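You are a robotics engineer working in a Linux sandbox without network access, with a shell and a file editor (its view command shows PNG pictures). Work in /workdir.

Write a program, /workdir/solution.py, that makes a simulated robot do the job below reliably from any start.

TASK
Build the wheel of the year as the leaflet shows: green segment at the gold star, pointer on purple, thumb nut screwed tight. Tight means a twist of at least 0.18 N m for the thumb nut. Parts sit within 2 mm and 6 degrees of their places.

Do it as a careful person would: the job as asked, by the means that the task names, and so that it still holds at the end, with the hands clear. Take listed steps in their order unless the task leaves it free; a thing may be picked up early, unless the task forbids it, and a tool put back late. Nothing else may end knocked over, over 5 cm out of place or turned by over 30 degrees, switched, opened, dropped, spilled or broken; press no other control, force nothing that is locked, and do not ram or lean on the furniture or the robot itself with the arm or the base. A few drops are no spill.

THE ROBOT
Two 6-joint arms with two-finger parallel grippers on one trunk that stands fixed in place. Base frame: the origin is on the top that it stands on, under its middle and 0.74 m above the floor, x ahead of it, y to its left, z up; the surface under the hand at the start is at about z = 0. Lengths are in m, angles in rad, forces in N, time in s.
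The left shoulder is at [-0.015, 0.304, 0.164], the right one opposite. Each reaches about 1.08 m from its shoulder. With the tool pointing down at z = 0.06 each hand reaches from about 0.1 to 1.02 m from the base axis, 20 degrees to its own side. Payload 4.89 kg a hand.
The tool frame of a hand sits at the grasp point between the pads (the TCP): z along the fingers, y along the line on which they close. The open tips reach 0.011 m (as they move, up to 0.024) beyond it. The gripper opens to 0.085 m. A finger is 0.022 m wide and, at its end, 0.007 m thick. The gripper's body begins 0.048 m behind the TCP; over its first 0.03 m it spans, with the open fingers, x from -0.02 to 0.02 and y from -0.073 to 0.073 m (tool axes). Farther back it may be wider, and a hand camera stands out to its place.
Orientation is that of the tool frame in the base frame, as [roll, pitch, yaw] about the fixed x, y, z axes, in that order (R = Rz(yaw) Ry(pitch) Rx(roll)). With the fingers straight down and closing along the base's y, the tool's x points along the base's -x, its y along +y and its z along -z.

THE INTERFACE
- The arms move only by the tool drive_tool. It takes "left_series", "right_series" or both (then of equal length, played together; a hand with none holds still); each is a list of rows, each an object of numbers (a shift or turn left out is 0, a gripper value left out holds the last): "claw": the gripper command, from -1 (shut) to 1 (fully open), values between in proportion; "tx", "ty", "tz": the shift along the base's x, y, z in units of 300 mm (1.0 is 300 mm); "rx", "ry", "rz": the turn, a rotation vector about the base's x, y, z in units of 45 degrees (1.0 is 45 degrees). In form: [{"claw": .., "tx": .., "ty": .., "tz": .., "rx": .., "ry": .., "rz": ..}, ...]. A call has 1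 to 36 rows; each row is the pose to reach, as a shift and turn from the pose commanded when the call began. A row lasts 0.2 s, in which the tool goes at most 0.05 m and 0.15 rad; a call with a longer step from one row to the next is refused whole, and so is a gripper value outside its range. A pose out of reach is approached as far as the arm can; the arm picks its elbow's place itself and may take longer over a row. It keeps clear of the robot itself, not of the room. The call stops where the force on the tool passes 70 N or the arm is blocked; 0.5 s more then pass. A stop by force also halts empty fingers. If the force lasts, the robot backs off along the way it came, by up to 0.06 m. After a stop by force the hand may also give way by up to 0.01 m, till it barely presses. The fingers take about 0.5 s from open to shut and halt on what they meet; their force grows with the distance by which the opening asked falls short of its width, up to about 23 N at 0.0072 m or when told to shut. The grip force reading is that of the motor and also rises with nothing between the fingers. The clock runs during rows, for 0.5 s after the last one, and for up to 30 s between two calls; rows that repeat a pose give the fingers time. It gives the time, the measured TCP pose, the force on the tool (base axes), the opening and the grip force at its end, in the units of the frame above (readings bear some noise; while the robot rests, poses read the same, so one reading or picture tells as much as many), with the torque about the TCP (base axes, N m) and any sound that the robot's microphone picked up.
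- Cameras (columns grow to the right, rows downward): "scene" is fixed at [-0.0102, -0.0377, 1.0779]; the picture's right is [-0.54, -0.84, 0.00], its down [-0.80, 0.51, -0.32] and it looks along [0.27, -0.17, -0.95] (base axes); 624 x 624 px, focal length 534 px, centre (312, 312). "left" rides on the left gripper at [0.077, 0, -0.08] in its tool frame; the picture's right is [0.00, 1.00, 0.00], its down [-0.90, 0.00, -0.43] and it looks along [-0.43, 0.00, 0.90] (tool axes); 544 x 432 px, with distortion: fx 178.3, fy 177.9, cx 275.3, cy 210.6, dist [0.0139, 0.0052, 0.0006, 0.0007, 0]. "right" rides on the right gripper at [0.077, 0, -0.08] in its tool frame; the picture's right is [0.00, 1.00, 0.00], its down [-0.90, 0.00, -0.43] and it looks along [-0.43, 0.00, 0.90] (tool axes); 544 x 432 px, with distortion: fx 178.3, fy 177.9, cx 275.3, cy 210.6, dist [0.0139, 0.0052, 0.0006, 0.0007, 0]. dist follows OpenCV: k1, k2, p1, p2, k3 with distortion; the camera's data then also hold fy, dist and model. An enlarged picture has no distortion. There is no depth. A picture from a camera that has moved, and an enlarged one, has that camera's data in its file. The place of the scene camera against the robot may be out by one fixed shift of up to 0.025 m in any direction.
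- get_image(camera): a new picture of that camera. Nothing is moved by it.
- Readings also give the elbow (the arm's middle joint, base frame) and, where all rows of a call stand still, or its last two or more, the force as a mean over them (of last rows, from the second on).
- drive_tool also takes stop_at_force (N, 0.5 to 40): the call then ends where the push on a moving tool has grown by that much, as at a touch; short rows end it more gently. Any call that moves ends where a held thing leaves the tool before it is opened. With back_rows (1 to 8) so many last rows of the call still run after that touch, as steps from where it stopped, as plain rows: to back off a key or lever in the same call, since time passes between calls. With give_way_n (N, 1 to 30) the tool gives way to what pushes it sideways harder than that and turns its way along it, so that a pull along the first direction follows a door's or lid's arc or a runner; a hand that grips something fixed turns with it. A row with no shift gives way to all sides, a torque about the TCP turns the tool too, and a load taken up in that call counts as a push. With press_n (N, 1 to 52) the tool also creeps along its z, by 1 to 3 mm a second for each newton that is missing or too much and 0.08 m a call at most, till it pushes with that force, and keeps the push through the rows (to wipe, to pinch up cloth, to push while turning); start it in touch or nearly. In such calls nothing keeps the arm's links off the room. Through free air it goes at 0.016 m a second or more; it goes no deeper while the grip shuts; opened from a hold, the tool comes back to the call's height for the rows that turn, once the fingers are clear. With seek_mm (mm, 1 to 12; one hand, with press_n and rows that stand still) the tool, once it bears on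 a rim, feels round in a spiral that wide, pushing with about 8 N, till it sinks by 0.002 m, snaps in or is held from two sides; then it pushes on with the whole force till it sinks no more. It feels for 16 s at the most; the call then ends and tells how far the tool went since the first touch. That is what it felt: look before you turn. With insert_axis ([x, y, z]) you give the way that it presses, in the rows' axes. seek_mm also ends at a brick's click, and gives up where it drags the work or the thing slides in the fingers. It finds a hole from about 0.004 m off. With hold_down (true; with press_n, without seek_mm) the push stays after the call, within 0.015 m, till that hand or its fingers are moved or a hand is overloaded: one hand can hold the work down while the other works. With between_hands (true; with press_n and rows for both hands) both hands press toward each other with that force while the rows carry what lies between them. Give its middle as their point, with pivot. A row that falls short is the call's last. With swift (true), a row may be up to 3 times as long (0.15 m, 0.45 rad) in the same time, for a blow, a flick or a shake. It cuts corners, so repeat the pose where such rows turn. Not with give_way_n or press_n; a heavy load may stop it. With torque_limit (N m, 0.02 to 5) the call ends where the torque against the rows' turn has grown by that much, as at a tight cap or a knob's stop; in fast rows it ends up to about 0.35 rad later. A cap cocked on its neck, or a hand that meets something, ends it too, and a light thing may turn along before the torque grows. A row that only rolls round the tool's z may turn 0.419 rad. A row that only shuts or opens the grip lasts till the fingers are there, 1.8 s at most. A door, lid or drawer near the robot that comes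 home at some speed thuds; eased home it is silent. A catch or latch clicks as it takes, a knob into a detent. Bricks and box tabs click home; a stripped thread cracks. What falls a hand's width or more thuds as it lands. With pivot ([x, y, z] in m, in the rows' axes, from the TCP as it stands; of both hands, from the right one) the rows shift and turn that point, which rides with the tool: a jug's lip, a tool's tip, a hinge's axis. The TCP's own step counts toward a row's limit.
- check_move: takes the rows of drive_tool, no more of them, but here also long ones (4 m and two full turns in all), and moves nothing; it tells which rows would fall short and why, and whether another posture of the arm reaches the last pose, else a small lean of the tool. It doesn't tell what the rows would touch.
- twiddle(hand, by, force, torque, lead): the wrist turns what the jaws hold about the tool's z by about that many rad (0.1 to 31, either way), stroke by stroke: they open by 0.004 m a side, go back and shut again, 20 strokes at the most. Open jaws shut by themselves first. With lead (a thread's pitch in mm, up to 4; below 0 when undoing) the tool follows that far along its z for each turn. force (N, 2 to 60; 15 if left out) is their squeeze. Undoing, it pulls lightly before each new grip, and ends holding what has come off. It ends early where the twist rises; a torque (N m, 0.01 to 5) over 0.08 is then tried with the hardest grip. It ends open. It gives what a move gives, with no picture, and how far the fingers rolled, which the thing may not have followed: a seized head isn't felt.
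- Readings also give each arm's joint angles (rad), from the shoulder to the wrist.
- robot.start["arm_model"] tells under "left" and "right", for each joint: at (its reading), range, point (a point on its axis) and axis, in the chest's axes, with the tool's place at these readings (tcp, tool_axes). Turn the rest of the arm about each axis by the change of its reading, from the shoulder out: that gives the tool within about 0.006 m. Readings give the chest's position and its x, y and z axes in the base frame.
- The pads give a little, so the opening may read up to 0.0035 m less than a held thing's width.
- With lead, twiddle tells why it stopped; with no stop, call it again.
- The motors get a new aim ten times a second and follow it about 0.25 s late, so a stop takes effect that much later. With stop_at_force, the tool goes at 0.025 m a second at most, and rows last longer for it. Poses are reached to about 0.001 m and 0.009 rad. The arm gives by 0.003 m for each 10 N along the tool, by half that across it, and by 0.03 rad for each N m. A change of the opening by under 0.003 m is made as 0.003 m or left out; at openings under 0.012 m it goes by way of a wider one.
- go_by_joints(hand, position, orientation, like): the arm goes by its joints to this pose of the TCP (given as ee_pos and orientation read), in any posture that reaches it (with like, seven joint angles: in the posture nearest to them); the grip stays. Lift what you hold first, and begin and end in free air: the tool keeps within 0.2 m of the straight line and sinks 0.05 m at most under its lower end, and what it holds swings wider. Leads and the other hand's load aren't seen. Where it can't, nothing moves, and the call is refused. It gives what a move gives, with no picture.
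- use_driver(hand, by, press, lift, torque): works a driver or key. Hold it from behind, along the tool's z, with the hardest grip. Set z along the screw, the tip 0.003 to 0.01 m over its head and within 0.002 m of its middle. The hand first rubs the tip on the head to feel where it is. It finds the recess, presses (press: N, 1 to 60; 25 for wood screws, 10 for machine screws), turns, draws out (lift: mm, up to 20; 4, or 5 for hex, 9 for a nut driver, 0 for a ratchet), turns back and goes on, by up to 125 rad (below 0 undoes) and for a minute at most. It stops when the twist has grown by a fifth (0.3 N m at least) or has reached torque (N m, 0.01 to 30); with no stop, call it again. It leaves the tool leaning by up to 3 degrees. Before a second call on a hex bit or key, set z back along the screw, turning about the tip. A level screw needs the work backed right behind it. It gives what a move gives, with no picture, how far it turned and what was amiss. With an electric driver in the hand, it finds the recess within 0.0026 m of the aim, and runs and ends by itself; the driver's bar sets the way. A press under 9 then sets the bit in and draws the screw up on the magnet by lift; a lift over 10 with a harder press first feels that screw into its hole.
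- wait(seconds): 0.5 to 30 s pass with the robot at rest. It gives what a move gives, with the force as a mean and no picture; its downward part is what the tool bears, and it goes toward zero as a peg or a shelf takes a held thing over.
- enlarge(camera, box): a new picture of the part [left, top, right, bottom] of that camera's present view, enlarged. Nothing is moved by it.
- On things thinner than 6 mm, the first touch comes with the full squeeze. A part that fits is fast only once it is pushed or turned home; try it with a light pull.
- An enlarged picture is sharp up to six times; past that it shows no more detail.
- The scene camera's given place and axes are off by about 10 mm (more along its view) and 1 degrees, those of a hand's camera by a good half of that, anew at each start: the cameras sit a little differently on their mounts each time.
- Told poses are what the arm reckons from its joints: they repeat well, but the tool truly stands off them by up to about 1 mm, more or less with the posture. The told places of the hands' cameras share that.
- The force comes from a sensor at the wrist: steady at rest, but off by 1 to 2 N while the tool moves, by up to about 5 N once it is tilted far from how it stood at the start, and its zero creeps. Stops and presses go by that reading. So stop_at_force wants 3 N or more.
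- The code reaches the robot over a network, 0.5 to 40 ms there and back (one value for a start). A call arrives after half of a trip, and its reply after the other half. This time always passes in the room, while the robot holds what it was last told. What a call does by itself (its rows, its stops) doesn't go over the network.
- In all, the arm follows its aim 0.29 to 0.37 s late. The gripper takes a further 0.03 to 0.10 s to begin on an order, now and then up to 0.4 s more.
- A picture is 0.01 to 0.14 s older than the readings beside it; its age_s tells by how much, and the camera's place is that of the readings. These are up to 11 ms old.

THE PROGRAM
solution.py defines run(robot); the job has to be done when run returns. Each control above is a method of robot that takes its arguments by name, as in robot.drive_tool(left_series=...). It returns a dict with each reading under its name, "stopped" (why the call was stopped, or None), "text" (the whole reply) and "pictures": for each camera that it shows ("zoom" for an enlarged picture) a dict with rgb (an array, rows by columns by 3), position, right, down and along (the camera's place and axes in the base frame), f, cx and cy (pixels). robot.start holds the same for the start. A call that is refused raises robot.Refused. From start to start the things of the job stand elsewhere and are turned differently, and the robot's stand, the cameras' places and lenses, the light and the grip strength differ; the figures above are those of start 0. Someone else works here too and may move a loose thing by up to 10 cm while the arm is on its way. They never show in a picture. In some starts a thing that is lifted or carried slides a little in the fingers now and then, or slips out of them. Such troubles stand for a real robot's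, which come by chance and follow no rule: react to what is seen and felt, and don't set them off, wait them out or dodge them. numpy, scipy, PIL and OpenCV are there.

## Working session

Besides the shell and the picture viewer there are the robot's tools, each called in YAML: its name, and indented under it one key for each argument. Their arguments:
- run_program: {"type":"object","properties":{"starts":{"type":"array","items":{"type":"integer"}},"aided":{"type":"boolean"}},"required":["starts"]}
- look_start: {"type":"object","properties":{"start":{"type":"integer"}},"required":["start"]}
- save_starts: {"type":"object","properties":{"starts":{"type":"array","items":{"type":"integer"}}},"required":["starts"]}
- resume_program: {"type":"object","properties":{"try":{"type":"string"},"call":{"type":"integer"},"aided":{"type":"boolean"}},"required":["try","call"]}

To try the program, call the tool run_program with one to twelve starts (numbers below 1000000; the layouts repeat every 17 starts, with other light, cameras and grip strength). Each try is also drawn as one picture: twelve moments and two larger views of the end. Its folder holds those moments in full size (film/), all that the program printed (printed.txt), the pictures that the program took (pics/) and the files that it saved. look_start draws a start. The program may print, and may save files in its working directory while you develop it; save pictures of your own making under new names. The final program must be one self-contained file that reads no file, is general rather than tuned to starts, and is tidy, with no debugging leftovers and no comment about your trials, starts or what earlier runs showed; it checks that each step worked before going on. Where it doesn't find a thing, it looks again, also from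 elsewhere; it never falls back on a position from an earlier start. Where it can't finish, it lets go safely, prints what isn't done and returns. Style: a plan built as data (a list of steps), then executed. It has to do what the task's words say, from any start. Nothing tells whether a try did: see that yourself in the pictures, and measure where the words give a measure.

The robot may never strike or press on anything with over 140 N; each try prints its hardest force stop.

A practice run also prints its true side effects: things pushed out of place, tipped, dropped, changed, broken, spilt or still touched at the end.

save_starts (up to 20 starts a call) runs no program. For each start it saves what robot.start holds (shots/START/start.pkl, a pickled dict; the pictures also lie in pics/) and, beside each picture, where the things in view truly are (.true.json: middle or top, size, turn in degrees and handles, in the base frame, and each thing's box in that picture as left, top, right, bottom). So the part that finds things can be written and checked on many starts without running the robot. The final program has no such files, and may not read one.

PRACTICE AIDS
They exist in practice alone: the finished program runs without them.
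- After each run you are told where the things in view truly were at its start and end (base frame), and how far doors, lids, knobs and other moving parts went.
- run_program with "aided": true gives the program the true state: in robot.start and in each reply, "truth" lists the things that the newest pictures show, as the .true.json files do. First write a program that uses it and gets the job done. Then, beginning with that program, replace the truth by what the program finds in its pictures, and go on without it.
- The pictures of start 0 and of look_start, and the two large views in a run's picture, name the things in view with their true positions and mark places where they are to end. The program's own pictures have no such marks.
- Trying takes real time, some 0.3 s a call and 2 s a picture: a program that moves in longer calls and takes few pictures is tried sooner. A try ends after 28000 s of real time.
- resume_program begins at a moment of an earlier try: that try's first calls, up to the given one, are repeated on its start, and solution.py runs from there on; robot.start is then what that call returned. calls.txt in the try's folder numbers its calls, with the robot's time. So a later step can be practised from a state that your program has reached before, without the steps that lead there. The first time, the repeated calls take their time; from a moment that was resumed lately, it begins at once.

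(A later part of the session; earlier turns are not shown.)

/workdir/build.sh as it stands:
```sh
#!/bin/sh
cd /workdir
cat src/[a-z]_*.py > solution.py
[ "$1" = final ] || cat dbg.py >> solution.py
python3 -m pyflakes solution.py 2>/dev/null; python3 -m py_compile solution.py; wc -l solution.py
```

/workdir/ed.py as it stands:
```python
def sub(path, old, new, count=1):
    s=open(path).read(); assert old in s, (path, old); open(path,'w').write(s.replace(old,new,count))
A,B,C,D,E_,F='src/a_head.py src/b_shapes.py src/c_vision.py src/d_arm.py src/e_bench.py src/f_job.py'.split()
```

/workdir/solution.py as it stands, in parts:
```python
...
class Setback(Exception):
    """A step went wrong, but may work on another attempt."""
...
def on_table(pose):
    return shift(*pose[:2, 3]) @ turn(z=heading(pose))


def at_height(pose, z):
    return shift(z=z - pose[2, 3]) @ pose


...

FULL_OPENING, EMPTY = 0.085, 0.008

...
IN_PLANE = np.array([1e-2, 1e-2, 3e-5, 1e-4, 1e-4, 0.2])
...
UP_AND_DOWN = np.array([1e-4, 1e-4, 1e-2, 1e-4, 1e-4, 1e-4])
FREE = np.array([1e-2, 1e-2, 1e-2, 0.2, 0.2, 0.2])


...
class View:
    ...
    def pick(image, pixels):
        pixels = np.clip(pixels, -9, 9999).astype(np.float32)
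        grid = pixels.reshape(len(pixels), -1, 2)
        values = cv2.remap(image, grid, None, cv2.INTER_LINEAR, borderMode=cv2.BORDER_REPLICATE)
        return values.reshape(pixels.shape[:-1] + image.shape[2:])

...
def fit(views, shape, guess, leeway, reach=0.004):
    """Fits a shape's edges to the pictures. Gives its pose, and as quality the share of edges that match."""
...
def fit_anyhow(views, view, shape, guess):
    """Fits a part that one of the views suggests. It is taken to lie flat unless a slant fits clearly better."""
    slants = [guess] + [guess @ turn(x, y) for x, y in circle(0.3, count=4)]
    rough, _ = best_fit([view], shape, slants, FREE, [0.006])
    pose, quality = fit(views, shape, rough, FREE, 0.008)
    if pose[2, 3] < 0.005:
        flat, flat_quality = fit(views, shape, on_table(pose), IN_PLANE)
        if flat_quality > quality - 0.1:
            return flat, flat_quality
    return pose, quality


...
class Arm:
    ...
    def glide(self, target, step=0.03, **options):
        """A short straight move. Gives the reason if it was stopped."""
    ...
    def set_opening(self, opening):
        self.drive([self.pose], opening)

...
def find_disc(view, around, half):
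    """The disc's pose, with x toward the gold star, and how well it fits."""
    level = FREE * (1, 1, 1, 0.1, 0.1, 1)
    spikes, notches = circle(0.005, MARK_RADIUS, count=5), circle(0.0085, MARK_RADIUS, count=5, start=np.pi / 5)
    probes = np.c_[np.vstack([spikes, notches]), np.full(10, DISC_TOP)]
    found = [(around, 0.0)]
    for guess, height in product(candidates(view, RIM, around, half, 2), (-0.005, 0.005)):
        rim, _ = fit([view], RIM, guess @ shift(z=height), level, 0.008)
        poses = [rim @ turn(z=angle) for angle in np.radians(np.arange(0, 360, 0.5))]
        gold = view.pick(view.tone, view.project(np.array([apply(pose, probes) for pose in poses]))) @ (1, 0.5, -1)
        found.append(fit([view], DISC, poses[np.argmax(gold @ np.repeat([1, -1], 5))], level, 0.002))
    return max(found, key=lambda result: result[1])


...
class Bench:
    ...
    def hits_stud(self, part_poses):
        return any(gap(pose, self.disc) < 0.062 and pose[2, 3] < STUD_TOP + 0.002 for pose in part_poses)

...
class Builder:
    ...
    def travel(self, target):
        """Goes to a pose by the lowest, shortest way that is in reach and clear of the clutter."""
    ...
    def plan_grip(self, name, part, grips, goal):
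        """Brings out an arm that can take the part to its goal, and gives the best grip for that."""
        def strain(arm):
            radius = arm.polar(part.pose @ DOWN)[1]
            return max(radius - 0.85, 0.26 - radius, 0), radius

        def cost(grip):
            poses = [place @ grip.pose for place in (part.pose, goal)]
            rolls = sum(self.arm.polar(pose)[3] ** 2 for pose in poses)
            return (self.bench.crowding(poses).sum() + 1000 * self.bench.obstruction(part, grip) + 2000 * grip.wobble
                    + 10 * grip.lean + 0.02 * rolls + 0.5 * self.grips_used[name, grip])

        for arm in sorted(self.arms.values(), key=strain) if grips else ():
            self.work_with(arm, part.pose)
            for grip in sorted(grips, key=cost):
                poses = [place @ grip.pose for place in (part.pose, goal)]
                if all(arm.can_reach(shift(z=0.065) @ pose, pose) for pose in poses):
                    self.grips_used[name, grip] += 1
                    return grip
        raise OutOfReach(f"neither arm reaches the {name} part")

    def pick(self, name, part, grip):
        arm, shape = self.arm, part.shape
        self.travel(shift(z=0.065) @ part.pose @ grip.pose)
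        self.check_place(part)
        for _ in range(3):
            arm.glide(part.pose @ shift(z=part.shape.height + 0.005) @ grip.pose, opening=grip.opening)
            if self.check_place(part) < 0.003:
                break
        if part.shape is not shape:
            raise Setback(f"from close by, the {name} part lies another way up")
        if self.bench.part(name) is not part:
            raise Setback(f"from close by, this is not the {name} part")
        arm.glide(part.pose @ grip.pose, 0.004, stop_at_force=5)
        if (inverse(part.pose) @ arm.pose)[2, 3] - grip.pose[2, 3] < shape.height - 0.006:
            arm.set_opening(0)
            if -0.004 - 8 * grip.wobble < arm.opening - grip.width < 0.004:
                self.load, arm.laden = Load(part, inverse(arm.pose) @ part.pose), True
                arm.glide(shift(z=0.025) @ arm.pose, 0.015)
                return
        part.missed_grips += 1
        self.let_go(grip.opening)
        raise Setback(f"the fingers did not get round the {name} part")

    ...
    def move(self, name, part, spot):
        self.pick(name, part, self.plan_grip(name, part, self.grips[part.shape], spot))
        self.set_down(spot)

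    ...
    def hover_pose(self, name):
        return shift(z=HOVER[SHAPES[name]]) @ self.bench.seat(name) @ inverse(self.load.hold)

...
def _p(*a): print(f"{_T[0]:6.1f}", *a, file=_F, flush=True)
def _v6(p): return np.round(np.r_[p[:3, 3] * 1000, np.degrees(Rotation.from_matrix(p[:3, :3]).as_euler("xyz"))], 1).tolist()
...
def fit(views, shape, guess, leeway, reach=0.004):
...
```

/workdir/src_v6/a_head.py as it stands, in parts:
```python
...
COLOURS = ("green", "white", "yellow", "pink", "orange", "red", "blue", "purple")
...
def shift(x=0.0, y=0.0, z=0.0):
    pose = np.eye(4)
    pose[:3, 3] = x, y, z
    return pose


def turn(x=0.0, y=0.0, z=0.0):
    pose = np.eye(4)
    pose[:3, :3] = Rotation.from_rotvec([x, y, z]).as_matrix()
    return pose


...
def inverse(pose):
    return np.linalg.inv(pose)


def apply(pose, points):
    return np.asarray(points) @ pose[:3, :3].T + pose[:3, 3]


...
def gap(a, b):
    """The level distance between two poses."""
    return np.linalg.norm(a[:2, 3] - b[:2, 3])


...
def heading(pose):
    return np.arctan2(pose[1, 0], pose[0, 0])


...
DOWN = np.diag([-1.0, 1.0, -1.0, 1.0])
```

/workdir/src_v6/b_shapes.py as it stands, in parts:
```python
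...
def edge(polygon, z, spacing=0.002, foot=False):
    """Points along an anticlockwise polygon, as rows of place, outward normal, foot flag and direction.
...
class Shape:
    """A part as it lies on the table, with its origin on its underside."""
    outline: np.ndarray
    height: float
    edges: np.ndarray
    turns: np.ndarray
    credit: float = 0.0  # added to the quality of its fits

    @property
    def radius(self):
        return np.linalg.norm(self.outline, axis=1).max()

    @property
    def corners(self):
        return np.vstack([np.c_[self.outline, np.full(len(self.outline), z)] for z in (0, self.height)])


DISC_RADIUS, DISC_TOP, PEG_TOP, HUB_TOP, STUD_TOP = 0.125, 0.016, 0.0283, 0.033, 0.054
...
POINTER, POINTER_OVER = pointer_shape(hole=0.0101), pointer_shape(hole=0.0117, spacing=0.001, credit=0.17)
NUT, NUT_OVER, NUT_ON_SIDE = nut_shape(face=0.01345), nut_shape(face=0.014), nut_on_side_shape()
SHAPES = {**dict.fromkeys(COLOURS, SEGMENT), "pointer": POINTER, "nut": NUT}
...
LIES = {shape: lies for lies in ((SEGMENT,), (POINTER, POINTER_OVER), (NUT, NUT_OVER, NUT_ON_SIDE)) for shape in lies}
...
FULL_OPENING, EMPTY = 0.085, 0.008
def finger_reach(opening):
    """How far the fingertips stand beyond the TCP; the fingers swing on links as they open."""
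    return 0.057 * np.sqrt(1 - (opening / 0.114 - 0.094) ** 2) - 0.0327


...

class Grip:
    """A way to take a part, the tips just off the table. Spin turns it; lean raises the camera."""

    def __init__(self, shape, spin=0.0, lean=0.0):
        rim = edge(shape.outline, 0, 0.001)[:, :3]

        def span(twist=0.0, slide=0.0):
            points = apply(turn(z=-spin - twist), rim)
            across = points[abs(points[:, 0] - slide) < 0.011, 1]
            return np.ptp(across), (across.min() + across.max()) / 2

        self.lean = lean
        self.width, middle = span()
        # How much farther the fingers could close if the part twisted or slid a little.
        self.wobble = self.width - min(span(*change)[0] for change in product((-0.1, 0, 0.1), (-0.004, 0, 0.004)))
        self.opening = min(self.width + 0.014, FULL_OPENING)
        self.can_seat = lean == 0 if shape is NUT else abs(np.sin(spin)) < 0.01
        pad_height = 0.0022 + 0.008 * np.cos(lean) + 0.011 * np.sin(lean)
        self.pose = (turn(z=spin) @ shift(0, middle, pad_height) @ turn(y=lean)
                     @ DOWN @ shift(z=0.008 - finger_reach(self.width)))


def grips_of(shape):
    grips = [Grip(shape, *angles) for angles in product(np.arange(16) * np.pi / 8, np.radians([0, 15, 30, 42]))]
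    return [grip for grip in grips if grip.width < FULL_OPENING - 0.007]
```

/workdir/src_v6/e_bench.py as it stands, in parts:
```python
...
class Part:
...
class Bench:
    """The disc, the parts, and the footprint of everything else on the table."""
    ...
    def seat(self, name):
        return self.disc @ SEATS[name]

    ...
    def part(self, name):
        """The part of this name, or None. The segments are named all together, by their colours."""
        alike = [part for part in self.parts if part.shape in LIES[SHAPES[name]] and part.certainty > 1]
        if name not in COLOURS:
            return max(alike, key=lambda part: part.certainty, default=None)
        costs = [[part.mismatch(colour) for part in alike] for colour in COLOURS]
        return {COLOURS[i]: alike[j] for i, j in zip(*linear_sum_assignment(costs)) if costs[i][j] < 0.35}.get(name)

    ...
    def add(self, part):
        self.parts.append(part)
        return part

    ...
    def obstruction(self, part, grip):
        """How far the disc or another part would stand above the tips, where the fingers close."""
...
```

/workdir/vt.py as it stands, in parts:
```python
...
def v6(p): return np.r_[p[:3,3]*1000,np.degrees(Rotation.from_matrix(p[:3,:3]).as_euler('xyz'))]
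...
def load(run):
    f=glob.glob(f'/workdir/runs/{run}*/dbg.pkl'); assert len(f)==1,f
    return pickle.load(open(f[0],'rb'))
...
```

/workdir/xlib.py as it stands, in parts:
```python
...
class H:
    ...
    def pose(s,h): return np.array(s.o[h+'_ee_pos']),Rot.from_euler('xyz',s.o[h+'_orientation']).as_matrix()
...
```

View /workdir/view/gap.png

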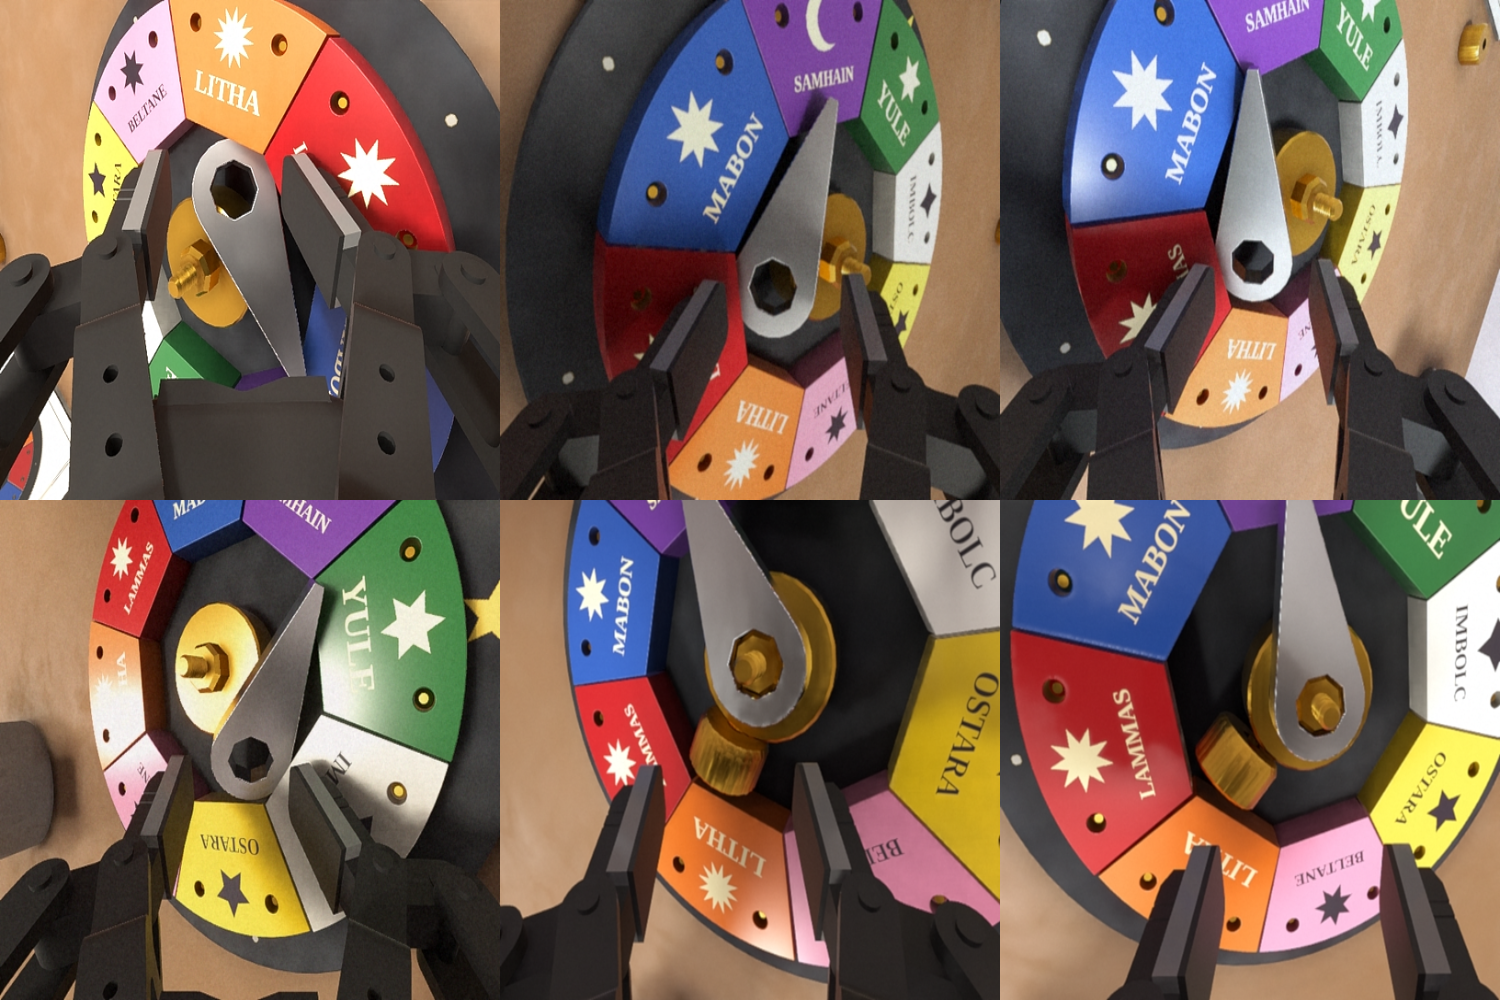

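```bash
cd /workdir && cat ed.py && python3 - <<'E'
from ed import *
sub(B,'''class Grip:
    """A way to take a part, the tips just off the table. Spin turns it; lean raises the camera."""

    def __init__(self, shape, spin=0.0, lean=0.0):
        rim = edge(shape.outline, 0, 0.001)[:, :3]

        def span(twist=0.0, slide=0.0):
            points = apply(turn(z=-spin - twist), rim)
            across = points[abs(points[:, 0] - slide) < 0.011, 1]
            return np.ptp(across), (across.min() + across.max()) / 2

        self.lean = lean
        self.width, middle = span()
        # How much farther the fingers could close if the part twisted or slid a little.
        self.wobble = self.width - min(span(*change)[0] for change in product((-0.1, 0, 0.1), (-0.004, 0, 0.004)))
        self.opening = min(self.width + 0.014, FULL_OPENING)
        self.can_seat = lean == 0 if shape is NUT else abs(np.sin(spin)) < 0.01
        pad_height = 0.0022 + 0.008 * np.cos(lean) + 0.011 * np.sin(lean)
        self.pose = (turn(z=spin) @ shift(0, middle, pad_height) @ turn(y=lean)
                     @ DOWN @ shift(z=0.008 - finger_reach(self.width)))


def grips_of(shape):
    grips = [Grip(shape, *angles) for angles in product(np.arange(16) * np.pi / 8, np.radians([0, 15, 30, 42]))]
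    return [grip for grip in grips if grip.width < FULL_OPENING - 0.007]
''','''class Grip:
    """A way to take a part. Spin turns the hand, and lean raises its camera.

    The tips stay just off a floor, which is given in the part's frame and is usually its underside.
    """

    def __init__(self, shape, spin=0.0, lean=0.0, floor=shift()):
        walls = apply(inverse(floor), shape.walls)

        def between(twist=0.0, slide=0.0, above=-1.0):
            points = apply(turn(z=-spin - twist), walls)
            return points[(abs(points[:, 0] - slide) < 0.011) & (points[:, 2] > above)]

        def width(points):
            return np.ptp(points[:, 1]) if len(points) else 0.0

        low, high = between().min(axis=0), between().max(axis=0)
        self.lean, self.up, self.width, self.height = lean, floor[:3, 2], high[1] - low[1], high[2]
        # How much farther the pads could close if the part twisted or slid a little.
        self.wobble = self.width - min(width(between(twist, slide, above=0.005))
                                       for twist, slide in product((-0.1, 0, 0.1), (-0.004, 0, 0.004)))
        self.opening = min(self.width + 0.014, FULL_OPENING)
        self.can_seat = lean == 0 if shape is NUT else abs(np.sin(spin)) < 0.01
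        pad_height = 0.0022 + 0.008 * np.cos(lean) + 0.011 * np.sin(lean)
        self.pose = (floor @ turn(z=spin) @ shift(0, (low[1] + high[1]) / 2, pad_height) @ turn(y=lean)
                     @ DOWN @ shift(z=0.008 - finger_reach(self.width)))


def grips_of(shape, leans=(0, 15, 30, 42), floor=shift()):
    grips = [Grip(shape, *angles, floor) for angles in product(np.arange(16) * np.pi / 8, np.radians(leans))]
    return [grip for grip in grips if grip.width < FULL_OPENING - 0.007]


def pinches_of(shape, pose):
    """Upright grips, all along a part that has fallen between hub and segments, on what stands out of the gap."""
    middles = [apply(pose, (x, 0, shape.height / 2)) for x in np.arange(0, shape.outline[:, 0].max(), 0.015)]
    floors = [inverse(pose) @ shift(x, y, HUB_TOP - 0.0015) @ turn(z=heading(pose)) for x, y, _ in middles]
    return [grip for floor in floors for grip in grips_of(shape, [0], floor) if grip.height > 0.007]
''')
sub(B,'''    @property
    def corners(self):''','''    @property
    def walls(self):
        return np.vstack([edge(self.outline, z, 0.001)[:, :3] for z in np.linspace(0, self.height, 5)])

    @property
    def corners(self):''')
E
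cat > t26.py <<'E'
from vt import *
t0=time.time(); G={s:grips_of(s) for s in LIES}; print('grips',time.time()-t0)
def P(v): 
    p=np.eye(4); p[:3,3]=np.array(v[:3])/1000; p[:3,:3]=Rotation.from_euler('xyz',v[3:],degrees=True).as_matrix(); return p
cases=[(POINTER,[239.5, 64.8, 27.2, -42.6, -6.0, 41.5],(270,56,-3)),(POINTER,[288.6, 57.4, 27.5, -38.3, -8.5, 18.6],(308,34,0)),
(POINTER,[263.5, 21.2, 27.4, -37.8, -6.1, 25.4],(289,1,-8)),(POINTER,[280.8, 17.4, 26.5, 35.8, -7.3, 50.8],(268,48,-1)),(NUT_ON_SIDE,[236,11,16,0,0,2.4],(272,10,3))]
for sh,v,d in cases:
    b=Bench(); b.disc=shift(d[0]/1000,d[1]/1000)@turn(z=np.radians(d[2]))
    for n in COLOURS+(('pointer',) if sh is not POINTER else ()): b.add(Part(SHAPES[n],b.seat(n),evidence={0:1}))
    p=b.add(Part(sh,P(v),evidence={0:1}))
    t0=time.time(); pin=pinches_of(sh,p.pose); print(len(pin),time.time()-t0)
    c=lambda g:1000*b.obstruction(p,g)+2000*g.wobble+10*g.lean
    for tag,gs in (('pinch',pin),('normal',G[sh])):
        for g in sorted(gs,key=c)[:6 if tag=='pinch' else 2]: print('  ',tag,round(c(g),1),'obs',round(b.obstruction(p,g)*1000,1),'wob',round(g.wobble*1000,1),'w',round(g.width*1000,1),'h',round(g.height*1000,1),v6(g.pose@DOWN))
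E
python3 t26.py
```

```text
def sub(path, old, new, count=1):
    s=open(path).read(); assert old in s, (path, old); open(path,'w').write(s.replace(old,new,count))
A,B,C,D,E_,F='src/a_head.py src/b_shapes.py src/c_vision.py src/d_arm.py src/e_bench.py src/f_job.py'.split()
grips 1.3253986835479736
62 0.3265516757965088
   pinch 6.9 obs 0.0 wob 3.5 w 15.9 h 12.3 [ 62.18 -14.01  20.23  42.76   4.41   4.07]
   pinch 6.9 obs 0.0 wob 3.5 w 15.9 h 12.3 [  62.18  -14.01   20.23  -42.76   -4.41 -175.93]
   pinch 12.3 obs 0.0 wob 6.2 w 20.2 h 12.3 [ 60.81 -16.42  18.02 -39.15 -19.28 166.75]
   pinch 12.3 obs 0.0 wob 6.2 w 20.2 h 12.3 [ 60.81 -16.42  18.02  39.15  19.28 -13.25]
   pinch 14.4 obs 0.0 wob 7.2 w 20.8 h 12.3 [ 60.76 -11.5   22.51  41.81 -10.83  20.69]
   pinch 14.4 obs 0.0 wob 7.2 w 20.8 h 12.3 [  60.76  -11.5    22.51  -41.81   10.83 -159.31]
   normal 23.1 obs 17.7 wob 1.4 w 37.3 h 10.0 [  3.88  -0.6   27.    -0.    15.   -22.5 ]
   normal 24.2 obs 21.6 wob 0.0 w 35.5 h 10.0 [ 3.87  0.   27.2   0.   15.    0.  ]
62 0.3288381099700928
   pinch 3.4 obs 0.0 wob 1.7 w 15.9 h 14.8 [ 62.61 -10.84  18.73  38.61   6.66   5.29]
   pinch 3.4 obs 0.0 wob 1.7 w 15.9 h 14.8 [  62.61  -10.84   18.73  -38.61   -6.66 -174.71]
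   pinch 6.1 obs 0.0 wob 3.0 w 21.7 h 14.9 [ 47.91 -12.    20.35  38.61   6.66   5.29]
   pinch 6.1 obs 0.0 wob 3.0 w 21.7 h 14.9 [  47.91  -12.     20.35  -38.61   -6.66 -174.71]
   pinch 8.4 obs 0.0 wob 4.2 w 20.0 h 14.8 [ 61.21 -13.55  16.69 -34.24 -20.14 166.72]
   pinch 8.4 obs 0.0 wob 4.2 w 20.0 h 14.8 [ 61.21 -13.55  16.69  34.24  20.14 -13.28]
   normal 19.0 obs 13.5 wob 1.4 w 37.3 h 10.0 [  -3.16   -2.32   27.      0.     15.   -157.5 ]
   normal 19.9 obs 17.1 wob 1.4 w 37.3 h 10.0 [ 0.36 -0.86 24.93  0.    0.   22.5 ]
62 0.3342592716217041
   pinch 6.8 obs 0.0 wob 3.4 w 15.9 h 12.7 [ 62.15 -12.33  20.9   37.96   4.82   3.75]
   pinch 6.8 obs 0.0 wob 3.4 w 15.9 h 12.7 [  62.15  -12.33   20.9   -37.96   -4.82 -176.25]
   pinch 9.7 obs 0.0 wob 4.8 w 21.6 h 13.3 [ 47.3  -13.18  21.99  37.96   4.82   3.75]
   pinch 9.7 obs 0.0 wob 4.8 w 21.6 h 13.3 [  47.3   -13.18   21.99  -37.96   -4.82 -176.25]
   pinch 11.2 obs 0.0 wob 5.6 w 20.1 h 12.8 [ 60.74 -15.02  18.84 -34.21 -18.19 165.23]
   pinch 11.2 obs 0.0 wob 5.6 w 20.1 h 12.8 [ 60.74 -15.02  18.84  34.21  18.19 -14.77]
   normal 14.7 obs 14.7 wob 0.0 w 35.5 h 10.0 [ 0.    0.   25.14  0.    0.    0.  ]
   normal 14.7 obs 14.7 wob 0.0 w 35.5 h 10.0 [  0.     0.    25.14   0.     0.   180.  ]
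62 0.33426427841186523
   pinch 6.8 obs 0.0 wob 3.4 w 15.9 h 12.9 [ 62.52  11.49  20.92 -36.02   5.92  -4.29]
   pinch 6.8 obs 0.0 wob 3.4 w 15.9 h 12.9 [ 62.52  11.49  20.92  36.02  -5.92 175.71]
   pinch 11.1 obs 0.0 wob 5.5 w 19.9 h 12.9 [ 61.09  14.3   18.96 -31.91  18.61  14.78]
   pinch 11.1 obs 0.0 wob 5.5 w 19.9 h 12.9 [  61.09   14.3    18.96   31.91  -18.61 -165.22]
   pinch 11.7 obs 0.0 wob 5.8 w 21.7 h 13.1 [ 47.73  12.47  22.29 -36.02   5.92  -4.29]
   pinch 11.7 obs 0.0 wob 5.8 w 21.7 h 13.1 [ 47.73  12.47  22.29  36.02  -5.92 175.71]
   normal 16.7 obs 16.7 wob 0.0 w 35.5 h 10.0 [ 0.    0.   25.14  0.    0.    0.  ]
   normal 16.7 obs 16.7 wob 0.0 w 35.5 h 10.0 [  0.     0.    25.14   0.     0.   180.  ]
16 0.03240513801574707
   pinch 0.0 obs 0.0 wob 0.0 w 29.6 h 13.5 [ 0.   -0.   41.21  0.    0.    0.  ]
   pinch 0.0 obs 0.0 wob 0.0 w 29.6 h 13.5 [  0.    -0.    41.21   0.     0.   180.  ]
   pinch 1.0 obs 0.0 wob 0.5 w 33.5 h 13.5 [ 0.   -0.   40.85  0.    0.   22.5 ]
   pinch 1.0 obs 0.0 wob 0.5 w 33.5 h 13.5 [  0.    -0.    40.85   0.     0.   157.5 ]
   pinch 1.0 obs 0.0 wob 0.5 w 33.5 h 13.5 [  0.    -0.    40.85   0.     0.   -22.5 ]
   pinch 1.0 obs 0.0 wob 0.5 w 33.5 h 13.5 [   0.     -0.     40.85    0.      0.   -157.5 ]
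   normal 14.8 obs 14.8 wob 0.0 w 29.6 h 29.0 [ 0.    0.   25.71  0.    0.    0.  ]
   normal 14.8 obs 14.8 wob 0.0 w 29.6 h 29.0 [  0.     0.    25.71   0.     0.   180.  ]
```

```bash
cd /workdir && python3 - <<'E'
from ed import *
sub(B,"FULL_OPENING, EMPTY = 0.085, 0.008","FULL_OPENING, EMPTY = 0.085, 0.004")
sub(C,'''FREE = np.array([1e-2, 1e-2, 1e-2, 0.2, 0.2, 0.2])
''','''LEVEL = np.array([1e-2, 1e-2, 1e-2, 1e-4, 1e-4, 0.2])
FREE = np.array([1e-2, 1e-2, 1e-2, 0.2, 0.2, 0.2])
''')
sub(C,'''It is taken to lie flat unless a slant fits clearly better."""''','''It is taken to lie level unless a slant fits clearly better."""''')
sub(C,'''    if pose[2, 3] < 0.005:
        flat, flat_quality = fit(views, shape, on_table(pose), IN_PLANE)
        if flat_quality > quality - 0.1:
            return flat, flat_quality
    return pose, quality
''','''    level = shift(*apply(pose, (0, 0, shape.height / 2))) @ turn(z=heading(pose)) @ shift(z=-shape.height / 2)
    level = fit(views, shape, level, LEVEL) if is_raised(level) else fit(views, shape, on_table(level), IN_PLANE)
    return level if level[1] > quality - 0.1 else (pose, quality)
''')
sub(A,'''def at_height(pose, z):''','''def is_raised(pose):
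    return pose[2, 3] > 0.005


def at_height(pose, z):''')
sub(F,'''            arm.glide(part.pose @ shift(z=part.shape.height + 0.005) @ grip.pose, opening=grip.opening)''',
'''            arm.glide(part.pose @ shift(*grip.up * (grip.height + 0.005)) @ grip.pose, opening=grip.opening)''')
sub(F,'''        if (inverse(part.pose) @ arm.pose)[2, 3] - grip.pose[2, 3] < shape.height - 0.006:''',
'''        if (inverse(part.pose) @ arm.pose - grip.pose)[:3, 3] @ grip.up < grip.height - 0.006:''')
sub(F,'''        self.pick(name, part, self.plan_grip(name, part, self.grips[part.shape], spot))
''','''        grips = self.grips[part.shape] + (pinches_of(part.shape, part.pose) if is_raised(part.pose) else [])
        self.pick(name, part, self.plan_grip(name, part, grips, spot))
''')
sub(B,'''        self.lean, self.up, self.width, self.height = lean, floor[:3, 2], high[1] - low[1], high[2]
''','''        self.spin, self.lean, self.up = spin, lean, floor[:3, 2]
        self.width, self.height = high[1] - low[1], high[2]
''')
sub(F,"0.5 * self.grips_used[name, grip])","0.5 * self.grips_used[name, grip.spin, grip.lean])")
sub(F,"self.grips_used[name, grip] += 1","self.grips_used[name, grip.spin, grip.lean] += 1")
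sub(E_,"    level = FREE * (1, 1, 1, 0.1, 0.1, 1)\n","    leeway = FREE * (1, 1, 1, 0.1, 0.1, 1)\n")
sub(E_,"guess @ shift(z=height), level, 0.008)","guess @ shift(z=height), leeway, 0.008)")
sub(E_,"np.repeat([1, -1], 5))], level, 0.002))","np.repeat([1, -1], 5))], leeway, 0.002))")
E
cat > dbg_gap.py <<'E'

# ======================= development: let go of pointer and nut over the middle of the wheel, several times
_place = Builder.place
_count = Counter()
ATTEMPTS = 30
def _drop_place(s, name):
    rng = np.random.default_rng(int(abs(s.bench.disc[0, 3]) * 1e6) + sum(_count.values()))
    if _count[name] < DROPS.get(name, 0):
        _count[name] += 1
        r, a = rng.uniform(0.012, 0.05), rng.uniform(0, 2 * np.pi)
        target = shift(r * np.cos(a), r * np.sin(a), 0.004) @ s.hover_pose(name) @ s.load.hold @ turn(z=rng.uniform(-0.6, 0.6)) @ inverse(s.load.hold)
        if s.bench.hits_stud([target @ s.load.hold]): target = shift(z=0.058 - (target @ s.load.hold)[2, 3]) @ target
        s.travel(target)
        _p("== DROP", name, _v6(inverse(s.bench.disc) @ s.arm.pose @ s.load.hold))
        s.arm.laden = False
        s.arm.set_opening(s.arm.opening + 0.012)
        s.arm.glide(shift(z=0.04) @ s.arm.pose)
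        s.arm.set_opening(0)
        raise Setback("dropped on purpose")
    return _place(s, name)
Builder.place = _drop_place
DROPS = {"pointer": 4, "nut": 4}
E
python3 t26.py | head -4; cat t23.py; ./build.sh && cat dbg_gap.py >> solution.py && python3 -m py_compile solution.py
```

```text
grips 1.3120038509368896
62 0.3354611396789551
   pinch 6.9 obs 0.0 wob 3.5 w 15.9 h 12.3 [ 62.18 -14.01  20.23  42.76   4.41   4.07]
   pinch 6.9 obs 0.0 wob 3.5 w 15.9 h 12.3 [  62.18  -14.01   20.23  -42.76   -4.41 -175.93]
from vt import *
import sys,re
from multiprocessing import Pool
def job(f):
  out=[]
  D_=pickle.load(open(f,'rb')); L=D_['log']; i=0
  while i<len(L):
    if L[i]['tag']!='look_round': i+=1; continue
    j=i
    while j<len(L) and L[j]['tag']=='look_round': j+=1
    names={x[0] for e in L[i:j] for x in e['fits']}
    es=L[i:j]; i0=i; i=j
    kind='nut' if any(n.startswith('NUT') for n in names) else 'pointer' if any(n.startswith('POINTER') for n in names) else None
    if not kind: continue
    views=[dv(e) for e in es]
    c=shift(*apply(es[0]['tool'],(0.02,0,0))[:2])
    t=es[-1]['truth']['thumb nut' if kind=='nut' else 'pointer']
    b=Bench(); b.disc=shift(*es[-1]['truth']['slate disc']['centre'][:2]); b.room=D_['room'].astype(float); t0=time.time(); res=None
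    for n in range(2,len(views)+1):
        res=b.scan_for_stray(views[:n],LIES[SHAPES[kind]],c,0.13)
        if res: break
    if res:
        mid=apply(res.pose,(0.024 if kind=='pointer' else 0,0,res.shape.height/2))
        out.append(f"{f[5:16]} {i0} {kind} views {n}/{len(views)} lie {LIES[res.shape].index(res.shape)} tilt {np.degrees(tilt(res.pose)):.0f} truth {t['tilt']} err {np.round((mid-t['centre'])*1000,1)} ev {np.round(list(res.evidence.values()),2)} room {b.room_at(res.pose[:3,3]):.3f}")
    else: out.append(f"{f[5:16]} {i0} {kind} views {len(views)} NOT FOUND truth {t['tilt']} {t['centre']} {c[:2,3]}")
  return out
if __name__=='__main__':
  with Pool(2) as p:
    for o in p.imap(job,[f for pat in sys.argv[1:] for f in sorted(glob.glob(f'runs/{pat}*/dbg.pkl'))]): print('\n'.join(o),flush=True)
1388 solution.py
```

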